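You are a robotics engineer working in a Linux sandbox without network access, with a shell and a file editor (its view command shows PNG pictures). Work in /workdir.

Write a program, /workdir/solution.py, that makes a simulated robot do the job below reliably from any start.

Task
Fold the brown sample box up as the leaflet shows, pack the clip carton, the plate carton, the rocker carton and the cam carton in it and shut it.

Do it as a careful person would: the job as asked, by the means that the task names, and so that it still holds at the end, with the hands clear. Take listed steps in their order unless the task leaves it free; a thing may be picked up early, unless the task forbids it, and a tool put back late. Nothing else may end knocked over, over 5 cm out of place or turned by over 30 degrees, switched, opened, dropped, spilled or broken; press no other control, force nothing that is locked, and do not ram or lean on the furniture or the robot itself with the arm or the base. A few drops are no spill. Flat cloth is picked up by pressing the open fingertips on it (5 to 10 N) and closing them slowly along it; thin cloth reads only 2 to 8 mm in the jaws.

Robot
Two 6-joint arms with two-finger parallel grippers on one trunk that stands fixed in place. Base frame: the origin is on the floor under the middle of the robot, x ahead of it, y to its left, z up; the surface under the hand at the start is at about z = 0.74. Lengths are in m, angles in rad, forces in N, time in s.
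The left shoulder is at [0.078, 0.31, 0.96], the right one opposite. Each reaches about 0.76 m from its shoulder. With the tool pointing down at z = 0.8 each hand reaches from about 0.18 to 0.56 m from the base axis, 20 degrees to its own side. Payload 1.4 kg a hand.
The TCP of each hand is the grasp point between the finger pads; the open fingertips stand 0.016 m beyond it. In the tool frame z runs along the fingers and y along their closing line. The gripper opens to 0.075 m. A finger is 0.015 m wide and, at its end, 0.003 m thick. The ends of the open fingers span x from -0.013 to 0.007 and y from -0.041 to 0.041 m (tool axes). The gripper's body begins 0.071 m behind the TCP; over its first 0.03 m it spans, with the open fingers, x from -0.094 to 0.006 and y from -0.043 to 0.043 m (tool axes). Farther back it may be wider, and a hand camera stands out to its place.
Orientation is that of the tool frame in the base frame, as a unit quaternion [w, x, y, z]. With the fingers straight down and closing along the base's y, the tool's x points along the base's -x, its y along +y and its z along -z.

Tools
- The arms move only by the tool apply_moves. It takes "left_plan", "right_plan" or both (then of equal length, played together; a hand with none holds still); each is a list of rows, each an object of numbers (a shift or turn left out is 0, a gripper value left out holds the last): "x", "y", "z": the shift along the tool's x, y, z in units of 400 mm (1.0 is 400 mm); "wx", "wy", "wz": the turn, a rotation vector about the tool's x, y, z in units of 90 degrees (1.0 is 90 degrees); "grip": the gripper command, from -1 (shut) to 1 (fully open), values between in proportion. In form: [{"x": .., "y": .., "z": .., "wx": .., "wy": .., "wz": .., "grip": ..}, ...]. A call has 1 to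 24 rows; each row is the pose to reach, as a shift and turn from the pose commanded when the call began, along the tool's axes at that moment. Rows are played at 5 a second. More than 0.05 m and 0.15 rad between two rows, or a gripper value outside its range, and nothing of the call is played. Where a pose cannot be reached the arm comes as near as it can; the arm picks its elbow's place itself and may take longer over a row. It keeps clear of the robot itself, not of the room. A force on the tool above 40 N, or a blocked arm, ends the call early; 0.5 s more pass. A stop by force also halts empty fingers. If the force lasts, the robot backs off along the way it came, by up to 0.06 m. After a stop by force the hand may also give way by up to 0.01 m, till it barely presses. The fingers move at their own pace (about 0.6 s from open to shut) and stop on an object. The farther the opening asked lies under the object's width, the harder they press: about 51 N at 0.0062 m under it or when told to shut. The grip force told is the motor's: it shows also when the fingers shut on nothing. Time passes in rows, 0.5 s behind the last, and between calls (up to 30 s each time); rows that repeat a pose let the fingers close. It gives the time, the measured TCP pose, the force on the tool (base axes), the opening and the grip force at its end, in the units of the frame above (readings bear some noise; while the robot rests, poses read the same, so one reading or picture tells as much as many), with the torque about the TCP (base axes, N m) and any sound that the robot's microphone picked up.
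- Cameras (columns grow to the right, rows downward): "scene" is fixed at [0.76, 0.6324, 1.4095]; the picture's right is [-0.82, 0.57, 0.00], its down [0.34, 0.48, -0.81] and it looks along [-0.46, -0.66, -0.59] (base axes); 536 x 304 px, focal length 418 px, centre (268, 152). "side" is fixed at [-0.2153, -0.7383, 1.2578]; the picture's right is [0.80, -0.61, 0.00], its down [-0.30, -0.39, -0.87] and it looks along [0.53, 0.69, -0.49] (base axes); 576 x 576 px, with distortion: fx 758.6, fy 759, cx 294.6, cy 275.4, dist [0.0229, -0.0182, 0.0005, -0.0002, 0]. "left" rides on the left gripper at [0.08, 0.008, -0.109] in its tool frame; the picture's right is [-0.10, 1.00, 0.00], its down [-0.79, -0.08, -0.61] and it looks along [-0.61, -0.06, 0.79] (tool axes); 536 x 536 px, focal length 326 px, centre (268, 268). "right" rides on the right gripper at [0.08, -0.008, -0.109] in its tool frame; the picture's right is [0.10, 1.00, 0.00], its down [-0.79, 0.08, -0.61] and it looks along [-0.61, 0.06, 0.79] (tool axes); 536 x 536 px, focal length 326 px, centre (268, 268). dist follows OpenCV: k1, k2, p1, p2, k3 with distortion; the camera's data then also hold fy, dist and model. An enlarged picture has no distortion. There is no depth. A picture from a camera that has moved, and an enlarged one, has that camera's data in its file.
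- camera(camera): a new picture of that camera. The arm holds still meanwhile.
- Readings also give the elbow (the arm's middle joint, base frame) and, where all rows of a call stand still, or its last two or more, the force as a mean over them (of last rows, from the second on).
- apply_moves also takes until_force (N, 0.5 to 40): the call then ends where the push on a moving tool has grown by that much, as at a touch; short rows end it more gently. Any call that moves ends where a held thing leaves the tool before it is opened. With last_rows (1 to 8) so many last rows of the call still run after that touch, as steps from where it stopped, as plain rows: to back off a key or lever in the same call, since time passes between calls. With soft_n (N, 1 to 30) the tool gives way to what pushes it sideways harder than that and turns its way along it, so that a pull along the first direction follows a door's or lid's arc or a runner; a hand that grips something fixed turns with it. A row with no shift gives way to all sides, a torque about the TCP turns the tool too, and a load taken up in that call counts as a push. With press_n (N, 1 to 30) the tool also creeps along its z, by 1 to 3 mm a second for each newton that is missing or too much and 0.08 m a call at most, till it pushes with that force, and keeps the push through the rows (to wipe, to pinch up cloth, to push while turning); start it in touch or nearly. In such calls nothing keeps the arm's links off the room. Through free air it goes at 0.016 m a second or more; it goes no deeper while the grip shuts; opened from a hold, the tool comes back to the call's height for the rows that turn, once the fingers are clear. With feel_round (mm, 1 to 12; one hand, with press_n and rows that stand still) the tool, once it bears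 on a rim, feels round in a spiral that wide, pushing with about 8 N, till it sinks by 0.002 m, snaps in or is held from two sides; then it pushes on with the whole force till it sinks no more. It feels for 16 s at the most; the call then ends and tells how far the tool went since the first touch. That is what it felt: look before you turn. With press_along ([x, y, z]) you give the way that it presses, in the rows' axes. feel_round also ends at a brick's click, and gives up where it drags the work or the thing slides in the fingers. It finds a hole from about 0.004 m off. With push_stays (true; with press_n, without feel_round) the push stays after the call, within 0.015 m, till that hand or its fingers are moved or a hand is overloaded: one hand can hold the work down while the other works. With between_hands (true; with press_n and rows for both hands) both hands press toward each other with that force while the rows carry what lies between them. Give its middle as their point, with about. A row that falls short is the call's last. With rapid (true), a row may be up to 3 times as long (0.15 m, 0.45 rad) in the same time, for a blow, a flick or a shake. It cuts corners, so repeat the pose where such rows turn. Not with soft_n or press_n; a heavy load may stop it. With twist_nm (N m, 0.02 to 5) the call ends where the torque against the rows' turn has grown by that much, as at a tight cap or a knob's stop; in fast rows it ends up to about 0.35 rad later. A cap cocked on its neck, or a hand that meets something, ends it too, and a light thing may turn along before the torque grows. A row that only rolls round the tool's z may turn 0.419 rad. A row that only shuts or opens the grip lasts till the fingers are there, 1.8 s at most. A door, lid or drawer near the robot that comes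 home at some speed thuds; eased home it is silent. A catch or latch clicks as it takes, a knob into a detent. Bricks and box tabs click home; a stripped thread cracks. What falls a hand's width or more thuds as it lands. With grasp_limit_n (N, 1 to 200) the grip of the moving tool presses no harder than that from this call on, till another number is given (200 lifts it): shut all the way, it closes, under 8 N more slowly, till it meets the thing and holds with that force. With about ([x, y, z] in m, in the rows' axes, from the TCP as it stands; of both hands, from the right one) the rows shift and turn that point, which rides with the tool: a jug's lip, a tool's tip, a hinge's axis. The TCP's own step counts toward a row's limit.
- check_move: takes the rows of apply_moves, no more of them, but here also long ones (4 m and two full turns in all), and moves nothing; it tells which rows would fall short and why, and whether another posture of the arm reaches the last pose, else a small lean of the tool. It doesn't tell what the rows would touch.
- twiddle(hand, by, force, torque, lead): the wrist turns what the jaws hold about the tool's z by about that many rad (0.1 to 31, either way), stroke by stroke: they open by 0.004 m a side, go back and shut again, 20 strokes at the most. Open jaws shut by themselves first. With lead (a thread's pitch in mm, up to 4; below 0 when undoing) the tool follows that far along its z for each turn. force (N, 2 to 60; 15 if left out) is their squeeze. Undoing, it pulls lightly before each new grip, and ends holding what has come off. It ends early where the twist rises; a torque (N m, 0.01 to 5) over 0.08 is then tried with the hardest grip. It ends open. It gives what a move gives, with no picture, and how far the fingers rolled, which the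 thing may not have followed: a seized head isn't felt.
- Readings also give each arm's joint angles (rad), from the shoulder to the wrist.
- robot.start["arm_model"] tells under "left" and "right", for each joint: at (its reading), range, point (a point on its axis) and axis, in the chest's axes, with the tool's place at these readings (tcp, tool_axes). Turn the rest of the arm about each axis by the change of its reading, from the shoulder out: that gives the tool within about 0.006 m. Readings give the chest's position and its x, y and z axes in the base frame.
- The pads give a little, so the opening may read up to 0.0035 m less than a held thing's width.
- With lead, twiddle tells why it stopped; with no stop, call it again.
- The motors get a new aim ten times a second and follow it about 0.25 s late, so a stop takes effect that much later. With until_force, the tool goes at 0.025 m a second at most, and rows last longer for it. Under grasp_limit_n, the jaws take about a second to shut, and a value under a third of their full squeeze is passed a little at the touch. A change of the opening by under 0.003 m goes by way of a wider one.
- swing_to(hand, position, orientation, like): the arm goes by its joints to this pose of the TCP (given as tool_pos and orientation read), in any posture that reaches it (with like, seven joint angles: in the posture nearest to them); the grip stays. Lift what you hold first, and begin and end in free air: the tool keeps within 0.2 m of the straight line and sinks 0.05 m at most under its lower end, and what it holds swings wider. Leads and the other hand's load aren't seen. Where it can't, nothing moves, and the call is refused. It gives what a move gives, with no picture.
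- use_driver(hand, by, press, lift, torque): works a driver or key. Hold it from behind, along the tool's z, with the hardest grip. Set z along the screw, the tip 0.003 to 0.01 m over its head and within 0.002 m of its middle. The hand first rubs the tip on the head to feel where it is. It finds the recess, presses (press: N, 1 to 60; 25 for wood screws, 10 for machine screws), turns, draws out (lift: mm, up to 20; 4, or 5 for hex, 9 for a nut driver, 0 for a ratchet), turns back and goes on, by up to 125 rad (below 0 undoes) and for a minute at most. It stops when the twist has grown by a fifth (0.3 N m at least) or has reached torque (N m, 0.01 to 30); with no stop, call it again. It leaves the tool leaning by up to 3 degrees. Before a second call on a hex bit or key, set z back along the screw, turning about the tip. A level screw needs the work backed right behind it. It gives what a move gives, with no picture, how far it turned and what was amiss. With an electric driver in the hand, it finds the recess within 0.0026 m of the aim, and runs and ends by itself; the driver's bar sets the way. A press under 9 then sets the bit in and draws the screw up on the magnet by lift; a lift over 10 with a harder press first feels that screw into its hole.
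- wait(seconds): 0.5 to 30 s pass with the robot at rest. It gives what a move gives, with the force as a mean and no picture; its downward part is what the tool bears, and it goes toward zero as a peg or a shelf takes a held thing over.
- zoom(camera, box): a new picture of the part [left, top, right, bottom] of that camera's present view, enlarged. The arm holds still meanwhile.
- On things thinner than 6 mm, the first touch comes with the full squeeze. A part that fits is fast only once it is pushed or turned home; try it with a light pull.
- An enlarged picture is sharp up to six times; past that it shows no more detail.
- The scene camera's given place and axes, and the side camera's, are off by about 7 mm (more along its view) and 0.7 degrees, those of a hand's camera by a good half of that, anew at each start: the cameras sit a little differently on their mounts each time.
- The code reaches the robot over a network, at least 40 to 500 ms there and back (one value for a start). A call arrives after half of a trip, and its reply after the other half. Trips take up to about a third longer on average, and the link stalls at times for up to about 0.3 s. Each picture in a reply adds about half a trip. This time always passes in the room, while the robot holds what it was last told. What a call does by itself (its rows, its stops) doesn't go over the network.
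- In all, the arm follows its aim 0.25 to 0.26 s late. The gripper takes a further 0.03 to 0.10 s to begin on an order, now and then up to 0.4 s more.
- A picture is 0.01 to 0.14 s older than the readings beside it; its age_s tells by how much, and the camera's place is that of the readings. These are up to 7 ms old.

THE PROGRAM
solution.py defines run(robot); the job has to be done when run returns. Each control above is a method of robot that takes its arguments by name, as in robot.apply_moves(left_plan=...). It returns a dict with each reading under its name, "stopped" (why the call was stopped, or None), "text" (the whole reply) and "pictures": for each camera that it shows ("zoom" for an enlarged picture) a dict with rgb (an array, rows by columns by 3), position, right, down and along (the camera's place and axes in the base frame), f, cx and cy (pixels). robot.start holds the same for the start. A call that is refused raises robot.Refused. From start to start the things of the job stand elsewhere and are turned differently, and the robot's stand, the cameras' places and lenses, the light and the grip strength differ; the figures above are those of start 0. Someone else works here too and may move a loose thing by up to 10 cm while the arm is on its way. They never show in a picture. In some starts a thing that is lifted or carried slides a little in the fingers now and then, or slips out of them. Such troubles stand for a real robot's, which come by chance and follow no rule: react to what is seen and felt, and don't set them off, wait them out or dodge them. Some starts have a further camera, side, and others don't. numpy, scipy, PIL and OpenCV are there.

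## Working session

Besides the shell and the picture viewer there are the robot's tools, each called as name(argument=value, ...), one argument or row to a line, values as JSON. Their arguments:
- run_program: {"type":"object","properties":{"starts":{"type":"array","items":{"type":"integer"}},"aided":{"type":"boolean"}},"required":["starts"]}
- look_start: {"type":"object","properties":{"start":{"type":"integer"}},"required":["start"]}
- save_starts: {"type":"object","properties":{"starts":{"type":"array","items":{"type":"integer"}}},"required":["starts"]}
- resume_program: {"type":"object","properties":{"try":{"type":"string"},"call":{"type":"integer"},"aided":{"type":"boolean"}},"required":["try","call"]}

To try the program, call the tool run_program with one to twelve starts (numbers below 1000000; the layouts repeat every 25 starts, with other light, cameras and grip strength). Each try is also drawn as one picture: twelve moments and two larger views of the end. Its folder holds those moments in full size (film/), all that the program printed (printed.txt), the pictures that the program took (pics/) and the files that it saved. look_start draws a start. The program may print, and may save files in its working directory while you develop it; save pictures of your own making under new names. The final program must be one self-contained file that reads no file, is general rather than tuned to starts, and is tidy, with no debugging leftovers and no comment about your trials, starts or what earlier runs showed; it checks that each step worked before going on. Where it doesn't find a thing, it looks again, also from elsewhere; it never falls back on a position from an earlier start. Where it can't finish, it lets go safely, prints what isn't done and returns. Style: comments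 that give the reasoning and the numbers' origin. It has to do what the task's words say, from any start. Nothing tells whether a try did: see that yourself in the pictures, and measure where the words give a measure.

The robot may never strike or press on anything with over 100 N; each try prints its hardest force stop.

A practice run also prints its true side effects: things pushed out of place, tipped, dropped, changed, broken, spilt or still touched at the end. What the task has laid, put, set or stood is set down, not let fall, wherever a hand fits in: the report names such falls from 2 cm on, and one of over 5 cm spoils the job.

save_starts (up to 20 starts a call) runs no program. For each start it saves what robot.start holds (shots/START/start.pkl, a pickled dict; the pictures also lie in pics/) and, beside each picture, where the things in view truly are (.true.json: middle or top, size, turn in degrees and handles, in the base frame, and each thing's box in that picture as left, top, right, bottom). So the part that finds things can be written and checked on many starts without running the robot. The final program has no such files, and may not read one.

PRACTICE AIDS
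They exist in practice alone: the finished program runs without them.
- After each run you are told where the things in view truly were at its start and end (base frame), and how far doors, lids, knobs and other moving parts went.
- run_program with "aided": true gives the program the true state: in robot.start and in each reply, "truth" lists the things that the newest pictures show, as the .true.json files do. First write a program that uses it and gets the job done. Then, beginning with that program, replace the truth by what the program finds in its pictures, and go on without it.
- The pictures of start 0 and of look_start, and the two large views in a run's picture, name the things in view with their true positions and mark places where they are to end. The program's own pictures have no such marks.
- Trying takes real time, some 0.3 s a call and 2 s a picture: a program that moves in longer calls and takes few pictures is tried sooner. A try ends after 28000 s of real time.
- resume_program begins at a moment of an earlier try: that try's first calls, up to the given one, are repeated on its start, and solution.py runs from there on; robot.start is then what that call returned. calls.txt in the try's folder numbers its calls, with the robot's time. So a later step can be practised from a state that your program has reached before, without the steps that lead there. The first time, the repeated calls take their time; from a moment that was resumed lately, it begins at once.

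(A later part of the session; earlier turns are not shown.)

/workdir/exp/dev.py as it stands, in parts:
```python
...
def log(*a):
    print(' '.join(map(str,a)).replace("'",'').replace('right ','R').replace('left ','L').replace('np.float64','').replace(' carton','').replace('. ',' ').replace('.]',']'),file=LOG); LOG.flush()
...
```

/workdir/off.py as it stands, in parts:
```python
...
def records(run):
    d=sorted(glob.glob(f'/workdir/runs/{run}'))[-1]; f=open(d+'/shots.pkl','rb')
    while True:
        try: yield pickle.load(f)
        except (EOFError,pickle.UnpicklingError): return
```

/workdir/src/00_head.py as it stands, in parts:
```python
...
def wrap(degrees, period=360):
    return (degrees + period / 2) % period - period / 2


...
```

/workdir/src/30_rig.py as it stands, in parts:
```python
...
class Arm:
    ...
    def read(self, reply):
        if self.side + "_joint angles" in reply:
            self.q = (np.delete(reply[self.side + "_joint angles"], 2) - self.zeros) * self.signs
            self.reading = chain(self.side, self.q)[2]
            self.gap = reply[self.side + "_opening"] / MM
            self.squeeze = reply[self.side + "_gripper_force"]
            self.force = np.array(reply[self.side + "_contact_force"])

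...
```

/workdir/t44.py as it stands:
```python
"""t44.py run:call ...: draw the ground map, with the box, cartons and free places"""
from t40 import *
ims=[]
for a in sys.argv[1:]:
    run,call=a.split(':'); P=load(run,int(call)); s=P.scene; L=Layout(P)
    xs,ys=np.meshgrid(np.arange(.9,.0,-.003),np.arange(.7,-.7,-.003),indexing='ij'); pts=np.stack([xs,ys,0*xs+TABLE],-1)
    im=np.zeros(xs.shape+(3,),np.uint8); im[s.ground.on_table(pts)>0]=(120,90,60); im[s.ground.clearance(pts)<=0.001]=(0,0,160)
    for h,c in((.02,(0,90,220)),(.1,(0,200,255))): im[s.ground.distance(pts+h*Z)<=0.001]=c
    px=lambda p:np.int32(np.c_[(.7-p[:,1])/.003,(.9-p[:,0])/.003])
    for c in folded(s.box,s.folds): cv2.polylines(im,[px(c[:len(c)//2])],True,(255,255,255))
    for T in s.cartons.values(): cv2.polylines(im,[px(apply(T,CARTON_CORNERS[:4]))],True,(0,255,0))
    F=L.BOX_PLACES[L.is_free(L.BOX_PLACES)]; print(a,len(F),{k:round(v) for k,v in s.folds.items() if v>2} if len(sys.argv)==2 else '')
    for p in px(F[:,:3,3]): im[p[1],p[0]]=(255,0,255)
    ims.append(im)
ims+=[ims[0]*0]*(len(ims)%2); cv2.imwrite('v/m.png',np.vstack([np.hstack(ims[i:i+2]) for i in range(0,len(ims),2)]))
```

```bash
cd /workdir && ls runs | tail -8 && ls runs/068_start128 && cat off.py t45.py lg.py | head -70 && python3 t44.py 068_start125:100 068_start128:100 068_start137:100 068_start131:100
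```

```text
066_start107
067_start107
068_start125
068_start126
068_start128
068_start129
068_start131
068_start137
calls.txt
film
film.png
log.txt
pics
printed.txt
shots.pkl
solution.py
texts.txt
"""offline harness: rebuild views of a run"""
import os
os.environ['OMP_NUM_THREADS']='1'; os.environ['OPENBLAS_NUM_THREADS']='1'
import sys,glob,pickle,time
for f in sorted(glob.glob('/workdir/src/*.py')): exec(compile(open(f).read(),f,'exec'))
np.set_printoptions(precision=3,suppress=True,linewidth=200)
def load(run):
    d=sorted(glob.glob(f'/workdir/runs/{run}*'))[-1]; D=pickle.load(open(d+'/shots.pkl','rb'))
    class R: start=D['start']
    job=Job(R); job.arms=job.mover.arms; views=[]
    for s in D['shots']:
        if s['cam'] not in SIDES or s['zoom']: continue
        for h,a in job.arms.items(): a.reading,a.gap=s['read'][h]; a.q=joints_for(h,a.reading)
        v=View(job.arms[s['cam']],job.arms[OTHER[s['cam']]],s['pic']); v.rgb=s['pic']['rgb']; v.truth=s['truth']; v.t=s['t']; v.shot=s; views.append(v)
    return job,views,D
def draw(v,solids,pts=None,text=''):
    im=(v.rgb[...,::-1]*(0.5+0.5*v.free[...,None])).astype(np.uint8)[:400].copy()
    for c in solids: cv2.polylines(im,[(v.pixels(c[len(c)//2:])*16).astype(np.int32)],True,(0,255,255),1,cv2.LINE_AA,4)
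    if pts is not None:
        for p in pts: cv2.circle(im,tuple(p.round().astype(int).tolist()),1,(0,0,255),-1)
    cv2.putText(im,text,(3,392),0,.7,(255,255,255),2); return im
def sheet(ims,n,w=None):
    if w: ims=[cv2.resize(i,(w,i.shape[0]*w//i.shape[1]),interpolation=cv2.INTER_AREA) for i in ims]
    ims=ims+[ims[0]*0]*(-len(ims)%n); cv2.imwrite('/workdir/v/m.png',np.vstack([np.hstack(ims[i:i+n]) for i in range(0,len(ims),n)]))
def loadcal(run):
    job,views,D=load(run); E,job.scene.box=pickle.load(open(f'/workdir/v/err_{run}.pkl','rb'))
    for h,a in job.arms.items(): a.set_errors(E[h])
    for v in views: v.camera=v.arm.camera_pose(v.q)
    return job,views,D
SURVEYS='054_start4 054_start5 054_start6 054_start9 054_start12 054_start16 054_start18 054_start21 053_start22'.split()
def topmap(views,ground=None,k=2):
    ch=[from_above(views,lambda v:v.rgb[...,c]) for c in (2,1,0)]
    im=np.dstack([m for m,s in ch]).astype(np.uint8)
    im=cv2.resize(im,None,fx=k,fy=k)
    if ground is not None:
        for m,c in ((ground.inside>0,(0,255,0)),(ground.to_clutter==0,(0,0,255))):
            cs,_=cv2.findContours(cv2.resize(m.astype(np.uint8),None,fx=k,fy=k,interpolation=0),cv2.RETR_LIST,cv2.CHAIN_APPROX_NONE); cv2.drawContours(im,cs,-1,c,1)
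        for f,L in ground.leaflets: poly(im,apply(f,[(0,-L/2,0),(0,L/2,0),(.03,0,0)]),(255,0,255),k)
    return im
def poly(im,p,c,k=2): cv2.polylines(im,[(((cells_of(np.array(p))+.5)*k-.5)*16).astype(np.int32)],True,c,1,cv2.LINE_AA,4)
def upright(im,text='',k=2):
    im=im[50*k:220*k,60*k:300*k][::-1,::-1].copy(); cv2.putText(im,text,(3,18),0,.6,(0,255,255),2); return im
def records(run):
    d=sorted(glob.glob(f'/workdir/runs/{run}'))[-1]; f=open(d+'/shots.pkl','rb')
    while True:
        try: yield pickle.load(f)
        except (EOFError,pickle.UnpicklingError): return
"""t45.py runglob...: postures at calls with leaning/force stops"""
from off import *
import re,json
for run in [os.path.basename(d) for g in sys.argv[1:] for d in sorted(glob.glob('runs/'+g))]:
  arms={h:Arm(h,next(iter(records(run)))['start']) for h in SIDES}; last={}
  for blk in re.split(r'\n(?=\d+ [a-z_]+ )',open(f'runs/{run}/texts.txt').read()):
    if 'joint angles' not in blk: continue
    d={l.split(':')[0]:json.loads(l.split(':')[1]) for l in blk.split('\n') if l.startswith(('left_','right_'))}
    note=[l for l in blk.split('\n') if re.search('leant|passed its limit|blocked',l)]
    for h,A in arms.items():
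        A.read(d); p=chain(h,A.q)[0]; now='elbow %s wrist %s tcp %s'%tuple(re.sub(r'\s+',',',str((x*100).round().astype(int))[1:-1].strip()) for x in (p[2],p[3],A.pose[:3,3]))
        if note and h in note[0] and ('swing' in blk.split()[1] or 'limit' not in note[0]): print(run[-3:],*blk.split()[:2],note[0][-90:][:45] if 'leant' in note[0] else note[0][22:60],'|',last.get(h),'->',now)
        last[h]=now
"""lg.py run [pattern]: one line a step; phases for steps that match the pattern"""
import sys,glob,re
for d in sorted(glob.glob(f'runs/{sys.argv[1]}')):
    print('=====',d); pat=sys.argv[2] if len(sys.argv)>2 else None
    for b in re.split(r'\n(?=#|GAVE|end|DONE|Trace|WORK)',open(d+'/log.txt').read()):
        L=b.strip().split('\n')
        if pat:
            if re.search(pat,L[0]): print('\n'.join(l for l in L if len(sys.argv)<4 or not l.startswith('    ') or re.search(sys.argv[3],l)))
        elif L[0].startswith('Trace'): print(b[-700:])
        elif L[0].startswith('box'): print(L[0][:20])
068_start125:100 154 
068_start128:100 305 
068_start137:100 84 
068_start131:100 384 
```

View /workdir/start0/pics/000_side.png

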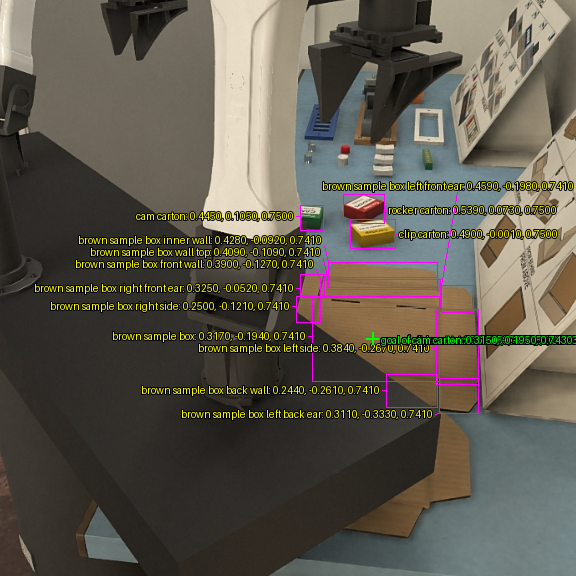

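View /workdir/v/m.png

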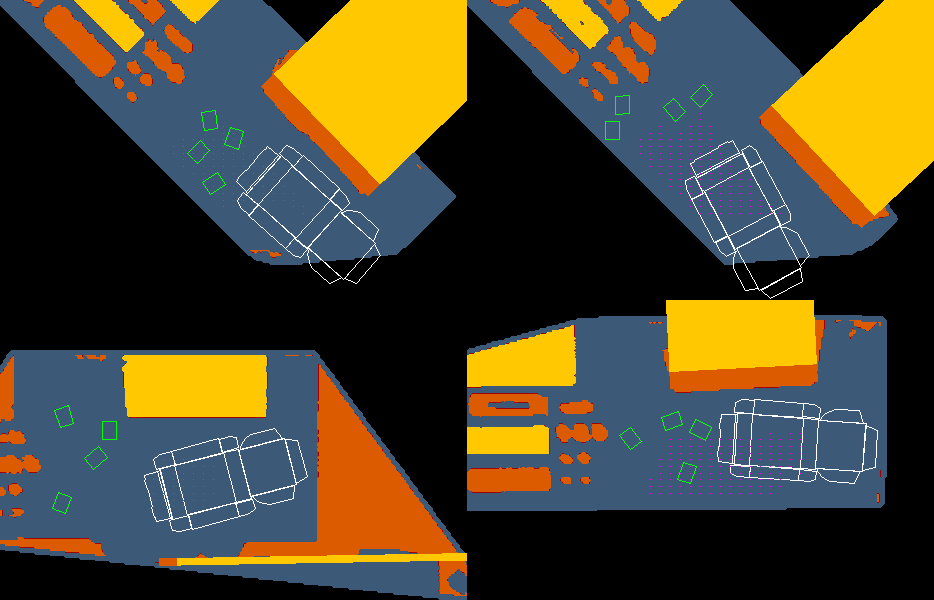

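```bash
cd /workdir && python3 lg.py '068_start13*' 'Roll' | cut -c1-150 | head -70; python3 lg.py '068_start12[5689]' 'Roll' 'held|shut' | cut -c1-120 | head -60
```

```text
===== runs/068_start131
#462 Roll front wall l8 cam -178 lean 25>102 x41 | cam 90 lean 32>-90 x-0 cam -54 lean 30>-180 x-70 
    down: err 1,0,1 gap 4/3 sq 0 F 0,0,0 
    raise: err -2,-1,2 gap 75/75 sq 0 F -2,2,0 {Rside: 78, Rfront ear: 86, Rback ear: 93, front wall: 65, wall top: 46, inner wall: 9, Lside: 74, Lbac
    over: err 0,0,2 gap 51/50 sq 1 F 3,0,3 {Rside: 80, Rfront ear: 99, front wall: 88, wall top: 55, inner wall: 13, Lside: 76, Lfront ear: 105} 
    tuck: err 2,0,9 gap 50/50 sq 1 F 0,0,8 {Rside: 82, Rfront ear: 105, front wall: 92, inner wall: 24, Lside: 80, Lfront ear: 113} 
    close: err 2,-1,12 gap 39/37 sq 8 F 0,0,9 
    push: err -2,4,-16 gap 23/27 sq 9 F -3,3,4 
    shut: err 0,0,-5 gap 12/12 sq 53 F -4,8,7 {Rside: 89, Rfront ear: 90, wall top: 70, back wall: 3, inner wall: 110, Lside: 88, Lfront ear: 90} box 
    held: err 2,2,-17 gap 9/10 sq 23 F -1,1,-2 
    held: err 2,1,-15 gap 9/10 sq 12 F 0,-1,-2 
    held: err 1,1,-16 gap 10/10 sq 7 F 1,-1,-1 
    held: err 1,1,-16 gap 9/10 sq 16 F 2,0,-2 
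    held: err 1,1,-16 gap 10/10 sq 7 F 1,-1,0 
    held: err 0,2,-14 gap 10/10 sq 8 F 1,-1,-2 
    held: err 0,1,-14 gap 10/10 sq 8 F 2,0,-1 
    held: err 0,2,-15 gap 9/10 sq 15 F 2,-1,-1 
    held: err -1,2,-14 gap 10/10 sq 7 F 0,1,-2 
    held: err -2,2,-14 gap 10/10 sq 8 F -1,1,0 
  NOTE Rhand out of reach, approached as far as the arm can: row 15 (row 15: the arm would meet the robots body; short by 0.007 m and 0.017 rad)
    held: err -2,2,-14 gap 10/10 sq 7 F -2,1,-1 
    held: err -2,2,-14 gap 9/10 sq 16 F 0,0,-1 
    held: err -2,2,-14 gap 10/10 sq 6 F 0,0,-2 
  NOTE Rhand out of reach, approached as far as the arm can: row 1 (row 1: the arm would meet the robots body; short by 0.004 m and 0.017 rad)
  SETBACK held no clear way for the Rarm
  NOTE stopped in row 5 (Rhand): the force on the tool passed its limit at 40 N (the readings are from after the stop); the commanded pose is now the 
    look 2: [0.0, 0.0] [0.7 0.5 0.1] [(89, (0.5)), (90, (0.0)), (90, (0.0))]
  => 404,-11,9 {front wall: 89, wall top: 90, inner wall: 90, Lside: 89, Rside: 88, Rfront ear: 90}
===== runs/068_start137
===== runs/068_start125
#425 Roll front wall l10 cam -163 lean 44>133 x-49 | cam -179 lean 18>-60 x-3 cam 130 lean 0>-180 x62 
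    shut: err -6,1,-3 gap 12/12 sq 51 F -5,8,8 {Rfront ear: 90, Rside: 88, Lside: 88, wall top: 58, inner wall: 121, Lfr
    held: err -6,1,-10 gap 9/10 sq 25 F -1,2,0 
    held: err -6,0,-10 gap 9/10 sq 11 F 2,0,-1 
    held: err -6,0,-10 gap 9/10 sq 6 F 1,-1,-2 
    held: err -6,0,-10 gap 9/10 sq 14 F 2,0,-1 
    held: err -6,0,-10 gap 9/10 sq 6 F 1,0,0 
    held: err -7,0,-10 gap 9/10 sq 7 F 0,1,-1 
    held: err -7,0,-10 gap 10/10 sq 7 F 2,-1,-2 
    held: err -7,0,-10 gap 9/10 sq 14 F 1,-1,0 
    held: err -7,0,-10 gap 10/10 sq 7 F 2,0,-1 
    held: err -7,0,-10 gap 10/10 sq 7 F 1,-1,-1 
  NOTE heard: click, click
  => 370,-48,-22 {front wall: 91, wall top: 90, inner wall: 90, Lside: 90, Rside: 89}
===== runs/068_start126
#368 Roll front wall l10 cam -163 lean 44>133 x-49 | cam -179 lean 18>-60 x-3 cam 130 lean 0>-180 x62 
  SETBACK over the fingers did not get to their place (over)
  => 378,-86,-14 {front wall: 20, inner wall: 5, Lfront ear: 86, Rfront ear: 79} TRUE {wall top: 23}
#393 Roll front wall l10 cam -167 lean 37>142 x-49 | cam -140 lean 32>-90 x3 cam 130 lean 0>-180 x62 
    shut: err -2,0,0 gap 12/12 sq 53 F -3,7,9 {Rside: 88, Lside: 88, Rfront ear: 90, wall top: 59, inner wall: 120, Lfro
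    held: err -1,1,-6 gap 9/10 sq 24 F 3,-1,1 
    held: err -1,-1,-6 gap 9/10 sq 12 F 0,0,0 
    held: err -1,0,-6 gap 9/10 sq 6 F -1,0,1 
    held: err -1,0,-6 gap 9/10 sq 14 F 0,0,0 
    held: err -1,0,-6 gap 9/10 sq 7 F 1,0,0 
    held: err -1,0,-6 gap 9/10 sq 7 F 1,0,0 
    held: err -1,0,-6 gap 9/10 sq 7 F 1,0,0 
    held: err -1,0,-6 gap 9/10 sq 14 F -1,1,-1 
    held: err -1,0,-6 gap 9/10 sq 7 F -1,-1,1 
    held: err -1,0,-6 gap 10/10 sq 6 F 0,0,0 
  NOTE heard: click, click
  => 377,-86,-14 {front wall: 89, wall top: 90, inner wall: 90, Lside: 90, Lfront ear: 90, Rside: 89, Rfront ear: 90}
===== runs/068_start128
#394 Roll front wall l6 cam -163 lean 44>133 x-49 | cam -179 lean 18>-60 x-3 cam 130 lean 0>-180 x62 
  NOTE stopped in row 5 (Lhand): the held thing Lthe tool; the commanded pose is now the measured one
  SETBACK push stopped in row 5 (Lhand): the held thing Lthe tool; the commanded pose is now the 
  NOTE stopped in row 1 (Lhand): the held thing Lthe tool; the commanded pose is now the measured one
  NOTE stopped in row 1 (Lhand): the held thing Lthe tool; the commanded pose is now the measured one
  => 362,-41,-22 {front wall: 50, wall top: 19, inner wall: 66, Rfront ear: 89} TRUE {inner wall: 61}
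#436 Roll front wall l14 cam -163 lean 44>133 x-49 | cam -140 lean 32>-90 x3 cam 129 lean 15>-0 x66 
    shut: err -6,-3,3 gap 12/12 sq 51 F -4,1,14 {Lside: 87, front wall: 91, Rfront ear: 90, wall top: 56, inner wall: 12
    held: err -7,-1,-3 gap 9/10 sq 21 F -5,-1,4 
    held: err -6,-2,-2 gap 9/10 sq 11 F -3,0,4 
    held: err -6,-1,-2 gap 9/10 sq 6 F -1,0,4 
    held: err -6,-2,-3 gap 9/10 sq 14 F -2,0,4 
    held: err -6,-2,-3 gap 9/10 sq 7 F -3,-1,5 
    held: err -6,-1,-3 gap 9/10 sq 7 F -1,0,4 
    held: err -6,-1,-3 gap 9/10 sq 7 F -3,1,4 
    held: err -6,-1,-3 gap 9/10 sq 14 F -2,0,3 
    held: err -6,-1,-3 gap 9/10 sq 7 F 0,0,3 
    held: err -6,-1,-3 gap 9/10 sq 6 F -2,-1,4 
  NOTE heard: click, click
  => 419,-113,-49 {front wall: 91, wall top: 90, inner wall: 90, Lside: 90, Lfront ear: 90, Rside: 90}
===== runs/068_start129
#420 Roll front wall l13 cam -163 lean 44>133 x-49 | cam -140 lean 32>-90 x3 cam 130 lean 0>-180 x62 
    shut: err -1,-1,9 gap 13/12 sq 29 F -2,2,10 {Rfront ear: 90, Rside: 87, Lside: 87, inner wall: 125, wall top: 52, Lf
    held: err 1,0,2 gap 9/10 sq 23 F 0,0,3 
    held: err 0,1,2 gap 9/10 sq 12 F 0,-1,4 
    held: err 0,1,2 gap 9/10 sq 6 F 1,1,5 
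```

```bash
cd /workdir && cat src/20_box.py | sed -n 1,122p; grep -n "def is_locked" -A22 src/62_track.py
```

```text
# ---------------------------------------------------------------- the box

# The blank as measured in the hand cameras' pictures, in mm. Its frame lies on the table under the middle
# of the base, with y toward the front wall and x toward the left side. A panel has a parent, the direction
# in which it leads away from its crease, where the crease and its far edge lie in that direction, and an outline.
Panel = namedtuple("Panel", "parent out crease edge outline")
CARD = 3.0
HALF_BASE, WALL, LID = 76.5, 45.0, 143.0


def make_panels():
    def both_halves(*half):
        return np.array(half + tuple((-x, y) for x, y in half[::-1]))

    panels = {
        "base": Panel(None, Y, 0, 0, both_halves((76.5, -76.5), (76.5, 76.5))),
        "front wall": Panel("base", Y, 76.5, 121.5, both_halves((76.5, 76.5), (78, 82), (78, 121.5))),
        "wall top": Panel("front wall", Y, 121.5, 128.5, both_halves((73.2, 121.5), (73.2, 128.5))),
        "inner wall": Panel("wall top", Y, 128.5, 170.5, both_halves(
            (73.2, 128.5), (70.5, 170.5), (59, 170.5), (57, 173.5), (27, 173.5), (25, 170.5))),
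        "back wall": Panel("base", -Y, 76.5, 121.5, both_halves((76.5, -121.5), (76.5, -76.5))),
        "lid": Panel("back wall", -Y, 121.5, 264.5, both_halves((72.3, -264.5), (72.3, -121.5))),
        "lid flap": Panel("lid", -Y, 264.5, 301, both_halves((55.7, -301), (67.3, -264.5))),
    }
    for name, s in (("left", 1), ("right", -1)):
        def mirrored(*corners):
            return (np.array(corners) * (s, 1))[::s]

        side = name + " side"
        panels[side] = Panel("base", s * X, 76.5, 121.5, mirrored(
            (76.5, -73.5), (121.5, -73.5), (121.5, 73.5), (76.5, 73.5)))
        panels[name + " front ear"] = Panel(side, Y, 73.5, 131.5, mirrored(
            (79.6, 73.5), (119.5, 73.5), (119.5, 110.6), (110, 131.5), (79.6, 131.5)))
        panels[name + " back ear"] = Panel(side, -Y, 73.5, 125, mirrored(
            (79.6, -73.5), (79.6, -125), (110, -125), (119.5, -105.5), (119.5, -73.5)))
        panels[name + " lid wing"] = Panel("lid", s * X, 72.3, 109.3, mirrored(
            (72.3, -257.3), (109.3, -243.3), (109.3, -168.5), (102, -155.5), (94, -142), (87.7, -134.8),
            (80.5, -129.7), (72.3, -128)))
    return panels


PANELS = make_panels()
FLAT = dict.fromkeys(PANELS, 0.0)
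STOPS_SQUARE = ("left side", "right side", "front wall", "wall top", "back wall", "lid")  # these go no farther than 90 degrees


def is_locked(folds):
    """A front wall that isn't locked springs back to some 50 degrees."""
    return folds["front wall"] > 80


def is_shut(folds):
    return folds["back wall"] + folds["lid"] > 174


def loose(folds):
    """The panels that have been bent and can still move."""
    return [name for name in PANELS if folds[name] > 5 and (not is_locked(folds) or "lid" in name or name == "back wall")]


def hidden(folds):
    """The panels that can't be seen for others."""
    names = ["wall top", "inner wall", "left front ear", "right front ear"] * bool(is_locked(folds))
    return names + ["left back ear", "right back ear", "left lid wing", "right lid wing", "lid flap"] * bool(is_shut(folds))


def panel_poses(folds):
    """For each panel, the pose that takes it from the flat blank to where these fold angles put it."""
    poses = {None: np.eye(4)}
    for name, panel in PANELS.items():
        hinge = (panel.out * panel.crease + Z * CARD / 2) * MM
        axis = np.array([panel.out[1], -panel.out[0], 0])
        poses[name] = poses[panel.parent] @ turned(hinge, axis * folds[name] * DEG)
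    del poses[None]
    return poses


def box_distance(points, folds):
    """How far points in the box frame lie from the panels that stand up."""
    distance = np.full(points.shape[:-1], 1.0)
    for name, T in panel_poses(folds).items():
        if T[2, 2] < cos(8):
            outline = PANELS[name].outline
            low, high = np.r_[outline.min(0), 0] * MM, np.r_[outline.max(0), CARD] * MM
            distance = np.minimum(distance, block_distance(apply(inv(T), points), low, high))
    return distance


def slab(outline, low, high):
    """The corners (m) of a plate with this outline (mm), first its lower face and then its upper one."""
    return np.array([np.c_[outline, np.full(len(outline), z)] for z in (low, high)]) * MM


SLABS = {name: slab(panel.outline, 0, CARD) for name, panel in PANELS.items()}


def edge_points(corners):
    """Points about 5 mm apart along a slab's edges, each with a second one a little farther along its edge."""
    pairs = []
    for a, b in zip(corners.reshape(-1, 3), np.roll(corners, -1, 1).reshape(-1, 3)):
        n = int(np.linalg.norm(b - a) / 0.005)
        pairs += [a + (i + 0.5) / n * (b - a) + np.outer((0, MM), unit(b - a)) for i in range(n)]
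    return np.array(pairs)


EDGES = {name: edge_points(corners) for name, corners in SLABS.items()}


def folded(box, folds, points=SLABS):
    """Each panel's corners, or other points of it, as they lie in the room."""
    return [apply(box @ T, points[name].reshape(-1, 3)) for name, T in panel_poses(folds).items()]


CARTON = np.array([54.0, 42.0, 20.0])
SLOTS = ((-32, -32), (32, -32), (32, 22), (-32, 22))  # they leave room for the fingers, the wings and the flap
CARTON_CORNERS = slab(np.array([(1, 1), (1, -1), (-1, -1), (-1, 1)]) * CARTON[:2] / 2, 0, CARTON[2]).reshape(-1, 3)


def carton_distance(centres, radii, carton):
    return block_distance(apply(inv(carton), centres), CARTON_CORNERS.min(0), CARTON_CORNERS.max(0)) - radii
```

```bash
cd /workdir && cat > t46.py <<'E'
"""t46.py glob...: when the Roll's click came"""
import sys,glob,re
for d in [d for g in sys.argv[1:] for d in sorted(glob.glob(f'runs/{g}'))]:
    try: T=open(d+'/log.txt').read()
    except: continue
    for b in re.split(r'\n(?=#|GAVE|end|DONE|Trace|WORK)',T):
        L=b.strip().split('\n')
        if re.search('Roll|Seat',L[0]):
            i=next((i for i,l in enumerate(L) if 'click' in l),None)
            sh=[l for l in L if l.startswith('    shut')]; sb=[l.strip()[:60] for l in L if 'SETBACK' in l]
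            tr=re.findall(r'(?:wall top|inner wall): \d+',sh[-1]) if sh else ''
            print(d[5:8],d.split('start')[1],re.sub(r'Roll front wall |cam |lean ','',L[0]),'| held',sum(l.startswith('    held') for l in L[:i]),'CLICK' if i else '-',sh[-1].split()[2] if sh else '',*tr,*sb)
E
python3 t46.py '05[3-9]*' '06*' | cut -c1-190
```

```text
055 11 #348 l9 -163 44>133 x-41 | -137 32>-60 x6 130 0>-180 x60  | held 2 - 6,-26,30
057 11 #348 l9 -163 44>133 x-41 | -137 32>-60 x6 130 0>-180 x60  | held 2 - 7,-30,28
058 11 #393 l13 -163 44>133 x-49 | -137 32>-60 x6 130 0>-180 x62  | held 1 - -9,4,-2 wall top: 4 inner wall: 4 SETBACK held stopped in row 18 (Rhand): the arm was blocked;
058 12 #433 l7 -163 44>133 x-49 | -136 18>-60 x3 110 0>-180 x62  | held 1 CLICK -3,-2,5 wall top: 58 inner wall: 121
058 22 #522 l10 -163 44>133 x-49 | -179 18>-60 x-3 130 0>-180 x62  | held 2 - -2,-1,5 wall top: 57 inner wall: 122
058 22 GAVE UP too many (Roll, front wall) | held 0 - 
058 6 #429 l13 -163 44>133 x-49 | -140 32>-90 x3 130 0>-180 x62  | held 0 -  SETBACK push stopped in row 4 (Lhand): the held thing Lthe t
058 6 GAVE UP too many (Roll, front wall) | held 0 - 
058 9 #485 l10 -163 44>133 x-49 | -179 18>-60 x-3 130 0>-180 x62  | held 1 - -24,1,-9 wall top: 7 inner wall: 0 SETBACK held stopped in row 22 (Rhand): the arm was blocked;
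059 102 #384 l7 -163 44>133 x-49 | -136 18>-60 x3 130 0>-180 x62  | held 13 - 4,-4,25 inner wall: 124
059 102 #452 l7 -167 37>142 x-49 | -136 18>-60 x3 130 0>-180 x62  | held 0 -  SETBACK over the fingers did not get over
059 102 #474 l7 -163 44>133 x-49 | -136 18>-60 x3 130 0>-180 x62  | held 0 -  SETBACK over the fingers did not get over
059 102 GAVE UP too many (Roll, front wall) | held 0 - 
059 107 #388 l14 -163 44>133 x-49 | -137 32>-60 x6 130 0>-180 x62  | held 10 CLICK 2,-3,9 wall top: 51 inner wall: 124
059 108 #377 l10 -167 37>142 x-49 | -140 32>-90 x3 130 0>-180 x62  | held 4 CLICK -5,-4,-2 wall top: 70 inner wall: 110
059 113 #387 l7 -171 38>115 x-45 | 173 44>-120 x0 90 15>-0 x66  | held 10 CLICK 0,2,2 wall top: 58 inner wall: 121
061 102 #387 l7 -163 44>133 x-49 | -136 18>-60 x3 130 0>-180 x62  | held 0 -  SETBACK approach the box has been moved
061 102 #395 l7 -167 37>142 x-49 | -136 18>-60 x3 130 0>-180 x62  | held 10 CLICK -7,0,-7 inner wall: 122 wall top: 57 SETBACK held a hand fell short
061 102 #465 l16 -163 44>133 x-49 | -137 32>-60 x6 130 0>-180 x62  | held 0 -  SETBACK over the fingers did not get to their place (over)
068 125 #425 l10 -163 44>133 x-49 | -179 18>-60 x-3 130 0>-180 x62  | held 10 CLICK -6,1,-3 wall top: 58 inner wall: 121
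068 126 #368 l10 -163 44>133 x-49 | -179 18>-60 x-3 130 0>-180 x62  | held 0 -  SETBACK over the fingers did not get to their place (over)
068 126 #393 l10 -167 37>142 x-49 | -140 32>-90 x3 130 0>-180 x62  | held 10 CLICK -2,0,0 wall top: 59 inner wall: 120
068 128 #394 l6 -163 44>133 x-49 | -179 18>-60 x-3 130 0>-180 x62  | held 0 -  SETBACK push stopped in row 5 (Lhand): the held thing Lthe t
068 128 #436 l14 -163 44>133 x-49 | -140 32>-90 x3 129 15>-0 x66  | held 10 CLICK -6,-3,3 wall top: 56 inner wall: 123
068 129 #420 l13 -163 44>133 x-49 | -140 32>-90 x3 130 0>-180 x62  | held 10 CLICK -1,-1,9 inner wall: 125 wall top: 52
068 131 #462 l8 -178 25>102 x41 | 90 32>-90 x-0 -54 30>-180 x-70  | held 13 - 0,0,-5 wall top: 70 inner wall: 110 SETBACK held no clear way for the Rarm
```

```bash
cd /workdir && cat > t47.py <<'E'
from off import *
run,a,b=sys.argv[1],int(sys.argv[2]),int(sys.argv[3]); last=None
for r in records(run):
    if r['kind']=='shot' and a<=r['call']<=b:
        T=r['truth']; d={k:round(T[k]['now'],1) for k in sys.argv[4].split(',') if k in T}
        if d!=last: print(r['call'],d); last=d
E
python3 t47.py 068_start131 470 1200 'front wall,wall top,inner wall' | head; python3 t47.py 068_start129 440 1200 'front wall,wall top,inner wall' | head -5; cat tr.py; python3 tr.py 068_start131 478 520 right | cut -c1-140
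```

```text
532 {'front wall': 89.7, 'wall top': 73.2, 'inner wall': 105.5}
545 {'front wall': 89.6, 'wall top': 73.2, 'inner wall': 105.5}
675 {'front wall': 89.7, 'wall top': 73.2, 'inner wall': 105.5}
753 {'front wall': 89.7, 'wall top': 73.3, 'inner wall': 105.5}
768 {'front wall': 89.7, 'wall top': 73.3, 'inner wall': 105.4}
846 {'front wall': 89.4, 'wall top': 80.5, 'inner wall': 98.5}
924 {'front wall': 89.4, 'wall top': 80.4, 'inner wall': 98.6}
479 {'front wall': 89.5, 'wall top': 78.2, 'inner wall': 100.7}
580 {'front wall': 89.5, 'wall top': 78.2, 'inner wall': 100.8}
583 {'front wall': 89.5, 'wall top': 78.1, 'inner wall': 100.8}
668 {'front wall': 89.5, 'wall top': 78.0, 'inner wall': 100.9}
725 {'front wall': 89.5, 'wall top': 77.9, 'inner wall': 100.9}
"""tr.py run first last [side]: fingertip places (box frame) by call"""
from off import *
import re,json
run,a,b=sys.argv[1],int(sys.argv[2]),int(sys.argv[3]); S={}
for r in records(run):
    if r['kind']=='start': arms={h:Arm(h,r['start']) for h in SIDES}
    if r['kind']=='cal': [arms[h].set_errors(r['errors'][h]) for h in SIDES]
    if r.get('call',1e9)<=a: S=r
    if r.get('call',0)>a: break
for blk in re.split(r'\n(?=\d+ [a-z_]+ )',open(f'runs/{run}/texts.txt').read()):
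    n=int(blk.split()[0])
    if a<=n<=b and 'joint angles' in blk:
        d={l.split(':')[0]:json.loads(l.split(':')[1]) for l in blk.split('\n') if l.startswith(('left_','right_'))}; o=[]
        for h in (sys.argv[4:] or SIDES):
            A=arms[h]; A.read(d); T=inv(S['box'])@A.pose
            o.append(f"{h[0]} {(apply(T,(0,0,.016))/MM).round().astype(int)} g{A.gap:.0f} sq{A.squeeze:.0f} F{(inv(S['box'])[:3,:3]@A.force).round().astype(int)}")
        print(n,blk.split()[1][:5],*[re.sub(' +',' ',x) for x in o],*[l for l in blk.split('\n') if 'heard' in l])
478 apply r [ -3 -30 -1] g5 sq0 F[-1 1 21]
479 apply r [ -4 -30 0] g5 sq0 F[-1 -1 22]
480 apply r [ -3 -30 1] g5 sq0 F[-1 -2 23]
482 apply r [ -3 -30 0] g5 sq0 F[ 0 0 22]
483 apply r [ -1 -58 86] g5 sq0 F[ 0 1 -2]
484 swing r [-142 -112 200] g5 sq0 F[3 1 1]
485 swing r [-80 73 93] g5 sq0 F[-2 -3 1]
486 apply r [-64 77 62] g5 sq0 F[-1 -2 2]
487 apply r [-65 75 46] g4 sq0 F[0 1 6]
488 apply r [-65 76 46] g4 sq0 F[0 2 8]
489 apply r [-66 74 45] g4 sq0 F[ 1 1 13]
490 apply r [-66 74 45] g4 sq0 F[ 0 0 14]
491 apply r [-66 74 45] g4 sq0 F[-1 1 14]
492 apply r [-66 74 45] g4 sq0 F[ 0 1 14]
493 apply r [-66 74 45] g4 sq0 F[ 1 1 13]
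494 apply r [-66 74 45] g4 sq0 F[ 0 1 14]
495 apply r [-66 74 45] g4 sq0 F[ 0 1 13]
496 apply r [-79 73 88] g5 sq0 F[ 1 -1 -1]
497 swing r [-79 73 88] g5 sq0 F[ 0 0 -2]
498 apply r [-62 74 61] g5 sq0 F[0 0 1]
499 apply r [-64 75 47] g4 sq0 F[-1 0 7]
500 apply r [-64 75 47] g4 sq0 F[1 0 8]
501 apply r [-67 70 42] g4 sq0 F[ 0 -1 21]
502 apply r [-67 71 43] g4 sq0 F[-1 -1 22]
503 apply r [-67 71 43] g4 sq0 F[ 0 -1 22]
504 apply r [-67 71 43] g4 sq0 F[-1 -1 22]
505 apply r [-67 71 43] g4 sq0 F[-2 -1 22]
506 apply r [-67 71 43] g4 sq0 F[-1 0 22]
507 apply r [-67 71 43] g4 sq0 F[-1 -1 21]
508 apply r [-78 73 89] g5 sq0 F[1 1 0]
509 swing r [-78 73 89] g5 sq0 F[ 0 0 -1]
510 apply r [-62 76 63] g5 sq0 F[-2 -3 1]
511 apply r [-66 76 46] g4 sq0 F[-1 -1 8]
512 apply r [-65 76 46] g4 sq0 F[-1 0 7]
513 apply r [-69 71 42] g4 sq0 F[ 0 1 21]
514 apply r [-69 71 42] g4 sq0 F[ 0 -1 21]
515 apply r [-69 71 42] g4 sq0 F[ 0 0 22]
516 apply r [-69 71 42] g4 sq0 F[ 0 -1 22]
517 apply r [-69 71 42] g4 sq0 F[ 0 -1 22]
518 apply r [-69 71 42] g4 sq0 F[ 0 0 22]
519 apply r [-69 71 42] g4 sq0 F[-1 0 22]
520 apply r [-69 71 42] g4 sq0 F[ 1 2 18]
```

```bash
cd /workdir && cat runs/0*/texts.txt | grep -E "row" | sed -E 's/^[0-9]+ [a-z_]+ //; s/left|right/S/g; s/0\.[0-9]+/F/g; s/[0-9]+/N/g' | cut -c1-230 | sort | uniq -c | sort -rn | head -20; grep -E "^(51[1-4]|519|52[01]) " runs/068_start131/calls.txt | cut -c1-150
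```

```text
     14 stopped in row N (S hand): the force on the tool passed its limit at N N (the readings are from after the stop); the commanded pose is now the measured one
     13 stopped in row N (S hand): the arm was blocked (hand on something outside); the commanded pose is now the measured one
     13 S hand out of reach, approached as far as the arm can: row N (row N: the arm would meet the other arm; short by F m and F rad)
     10 stopped in row N (S hand): the held thing S the tool; the commanded pose is now the measured one
      4 S hand out of reach, approached as far as the arm can: row N (row N: joint N at its end (N is at the shoulder); short by F m and F rad)
      2 stopped in row N (S hand): the arm was blocked; the commanded pose is now the measured one
      2 S hand out of reach, approached as far as the arm can: row N (row N: the arm would meet the robot's body; short by F m and F rad)
511 1078.6 s apply_moves
512 1080.0 s apply_moves
513 1084.0 s apply_moves
514 1085.4 s apply_moves
519 1091.9 s apply_moves
520 1093.1 s apply_moves
521 1096.0 s apply_moves
```

```bash
cd /workdir && cat > t48.py <<'E'
"""t48.py glob...: carries: target, seen, truth"""
from off import *
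import re
for d in [d for g in sys.argv[1:] for d in sorted(glob.glob(f'runs/{g}'))]:
    T=open(d+'/log.txt').read(); out=[]
    for b in re.split(r'\n(?=#|GAVE|end|DONE|Trace|WORK)',T):
        L=b.strip().split('\n')
        if re.search(r'^#\d+ (Carry|Drag)',L[0]):
            to=np.array(eval(L[0].split('to ')[-1])); r=[l for l in L if l.startswith('  =>')]; sb=[l.strip()[8:50] for l in L if 'SETBACK' in l]+[l.strip() for l in L if 'REPLAN' in l]
            e=np.array(eval(r[0].split()[1]))-to if r else to*0; e[2]=wrap(e[2],180)
            out.append(f"{L[0].split()[0]}{L[0].split()[1][0]} {L[0].split()[2][:4]} l{L[0].split('lean ')[1].split('>')[0]} "+(','.join(map(str,e)) if not sb else sb[0]))
    print(d[5:],' | '.join(out))
E
python3 t48.py '068*'
```

```text
068_start125 #66C clip l45 REPLAN | #71C clip l45 grip no clear way for the Rarm | #93C clip l45 REPLAN | #97C clip l45 1,0,-1 | #110C plat l0 -1,0,0 | #122C rock l30 2,4,2 | #134C cam l30 REPLAN | #138C cam l30 -2,-3,0 | #710C plat l0 -2,-1,0 | #725C rock l30 REPLAN | #729C rock l30 -1,-1,-3 | #741C clip l15 approach stopped (Rhand): the force on the | #754C clip l0 approach stopped (Rhand): the force on the | #767C clip l15 approach stopped (Rhand): the force on the | #775C clip l15 approach stopped (Rhand): the arm was bloc
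068_start126 #216C plat l30 3,-1,-2 | #635C clip l45 REPLAN | #638C clip l45 -5,3,1 | #650C rock l45 REPLAN | #653C cam l30 REPLAN | #655C cam l30 -1,4,-2 | #668C plat l0 REPLAN | #673C plat l0 3,-1,0 | #706C rock l45 grip the fingers did not get to their plac | #732C rock l45 REPLAN | #735C rock l45 grip the fingers did not get to their plac | #757C rock l30 REPLAN | #759C rock l45 REPLAN | #761C rock l45 grip the fingers did not get to their plac | #783C rock l45 REPLAN
068_start128 #66C plat l0 -2,-1,0 | #78C rock l15 0,-1,1 | #90C cam l45 REPLAN | #93C cam l45 0,-1,1 | #496C clip l45 REPLAN | #499C clip l45 REPLAN | #501C clip l45 0,-1,1 | #681C clip l15 REPLAN | #684C clip l15 3,0,-1 | #729C clip l15 REPLAN | #732C clip l15 5,3,1 | #745C plat l0 0,5,2 | #760C rock l15 -1,2,6
068_start129 #64C plat l45 0,1,1 | #77C rock l45 -2,-3,-1 | #727C cam l45 grip the fingers did not get to their plac | #749C cam l45 REPLAN | #753C cam l45 REPLAN | #755C cam l45 approach the cam is gone | #765C cam l45 REPLAN | #769C cam l45 REPLAN | #771C cam l45 2,5,-2 | #784C rock l0 0,-5,-2 | #802C plat l0 -5,1,2 | #821D clip l60 REPLAN | #824D clip l60 REPLAN | #826D clip l55 REPLAN | #828D clip l55 REPLAN | #830D clip l60 -4,2,-5 | #840C clip l15 grip the box has been moved | #860C clip l15 REPLAN | #863C clip l15 0,3,2
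068_start131 #114C clip l0 REPLAN | #117C clip l0 5,-6,-2 | #129C plat l15 1,-3,-2 | #141C rock l30 6,-2,-2 | #153C cam l30 6,4,-1 | #755C cam l0 -2,-2,-2 | #768C plat l0 15,-6,3 | #780C clip l0 REPLAN | #783C clip l15 -4,-2,-2 | #795C rock l45 REPLAN | #798C rock l15 -9,4,-3
068_start137 #63C plat l45 0,1,0
```

```bash
cd /workdir && python3 lg.py '068_start131' '#7[5-9]. Carry' | cut -c1-130; python3 lg.py '068_start129' '#(727|771|784|802|840) Carry' | cut -c1-130
```

```text
===== runs/068_start131
#755 Carry cam l38 cam 100 lean 0>-180 x106 | to 393,-12,-9
    down: err 1,1,3 gap 74/74 sq 0 F 1,0,0 
    grip: err -1,1,1 gap 53/54 sq 22 F -1,0,0 
    lift: err -2,0,-5 gap 53/54 sq 21 F 0,0,-1 
    lower: err -3,0,-2 gap 53/54 sq 22 F -1,1,2 
    open: err -1,1,-2 gap 61/61 sq 0 F -5,3,0 
    leave: err -2,1,-7 gap 61/61 sq 0 F -1,2,0 
  => 391,-14,-11 {}
#768 Carry plate l11 cam -174 lean 0>-180 x-2 | to 330,-2,-9
    down: err 1,0,3 gap 62/62 sq 0 F 0,0,1 
    grip: err 0,0,2 gap 41/42 sq 22 F 1,-1,0 
    lift: err -1,0,-3 gap 41/42 sq 23 F -3,0,-1 
    lower: err -1,1,-2 gap 41/42 sq 22 F -1,2,0 
    open: err -1,0,0 gap 49/49 sq 0 F -2,1,1 
    leave: err -1,0,-3 gap 49/49 sq 0 F 0,0,-1 
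  => 345,-8,-6 {}
#780 Carry clip l8 cam -174 lean 0>-180 x-94 | to 321,-56,-9
  REPLAN
  => 316,293,-1 {}
#783 Carry clip l9 cam -172 lean 15>-172 x-94 | to 384,-66,-9
    down: err 1,0,2 gap 62/62 sq 0 F 0,-1,2 
    grip: err -1,0,0 gap 41/42 sq 22 F 0,0,0 
    lift: err -2,0,-3 gap 41/42 sq 22 F 0,0,-1 
    lower: err -4,2,-1 gap 41/42 sq 22 F -1,1,3 
    open: err -2,1,-1 gap 49/49 sq 0 F -2,2,0 
    leave: err -2,0,-6 gap 49/49 sq 0 F -1,1,0 
  => 380,-68,-11 {}
#795 Carry rocker l10 cam -171 lean 45>-171 x177 | to 321,-56,-9
  REPLAN
  => 584,249,2 {}
#798 Carry rocker l16 cam -170 lean 15>-170 x178 | to 321,-56,-9
    down: err 1,2,6 gap 62/62 sq 0 F -1,1,2 
    grip: err -1,1,-1 gap 41/42 sq 22 F -1,0,0 
    lift: err -2,0,-7 gap 41/42 sq 22 F 3,0,-1 
    lower: err -4,2,-3 gap 41/42 sq 21 F -1,1,0 
    open: err -3,1,-3 gap 49/49 sq 0 F 0,0,-1 
    leave: err -2,0,-6 gap 49/49 sq 0 F -1,1,-2 
  => 312,-52,-12 {}
===== runs/068_start129
#727 Carry cam l13 cam -173 lean 45>-173 x85 | to 414,-137,-30
    down: err 0,2,5 gap 62/62 sq 0 F -6,-2,1 
    grip: err 2,1,4 gap 41/42 sq 26 F 0,0,0 
    lift: err -4,-1,-8 gap 40/42 sq 21 F -7,-3,0 
    lower: err 3,-1,12 gap 40/42 sq 21 F -3,2,7 
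    over: err -4,1,-8 gap 40/42 sq 21 F -1,0,-2 
    grip: err 6,1,14 gap 40/42 sq 22 F 2,0,2 
  SETBACK grip the fingers did not get to their place (lower)
    look 2: [0.0, 0.0] [0.7 0.7 0.1] []
  => 659,167,-15 {}
#771 Carry cam l13 cam -174 lean 45>-174 x87 | to 414,-135,-30
    down: err 0,2,5 gap 62/62 sq 0 F 1,0,1 
    grip: err 1,0,3 gap 41/42 sq 26 F -1,0,1 
    lift: err -3,-1,-9 gap 41/42 sq 26 F -1,-1,-1 
    lower: err -2,0,3 gap 41/42 sq 26 F -2,3,2 
    open: err 1,0,5 gap 48/49 sq 0 F 0,0,0 
    leave: err -1,1,-5 gap 48/49 sq 0 F 0,0,-1 
  => 416,-130,-32 {}
#784 Carry rocker r25 cam 76 lean 0>-180 x67 | to 359,-103,-30
    down: err 1,0,2 gap 62/62 sq 0 F 0,1,2 
    grip: err 0,1,1 gap 41/42 sq 21 F 0,0,2 
    lift: err -3,2,-3 gap 41/42 sq 21 F -1,0,-2 
    lower: err -1,-2,1 gap 41/42 sq 21 F 1,1,4 
    open: err 0,-1,1 gap 49/49 sq 0 F -1,0,0 
    leave: err -1,-2,-3 gap 49/49 sq 0 F 0,0,-1 
  => 359,-108,-32 {}
#802 Carry plate r14 cam 162 lean 0>-180 x143 | to 386,-56,-30
    down: err 2,0,3 gap 62/62 sq 0 F -1,1,1 
    grip: err 0,0,0 gap 42/42 sq 21 F 1,0,0 
    lift: err -2,0,-4 gap 42/42 sq 20 F -2,1,-2 
    lower: err 1,-1,0 gap 42/42 sq 21 F 0,0,2 
    open: err 0,-1,1 gap 49/49 sq 0 F 0,1,1 
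    leave: err -1,-2,-4 gap 49/49 sq 0 F 0,1,-1 
  => 381,-55,-28 {}
#840 Carry clip r18 cam -162 lean 15>-162 x159 | to 441,-88,-30
    down: err 2,0,3 gap 62/62 sq 0 F -3,-3,2 
    grip: err 1,0,1 gap 41/42 sq 21 F 0,-1,-1 
    lift: err -2,-1,-8 gap 41/42 sq 21 F -2,-2,-1 
    over: err -2,1,-3 gap 41/42 sq 21 F 2,3,-2 
    grip: err 2,-1,3 gap 41/42 sq 21 F 0,-1,0 
  SETBACK grip the box has been moved
    look 2: [0.0, 0.0] [1.1 1  0.2] []
  => 538,-182,-8 {}
```

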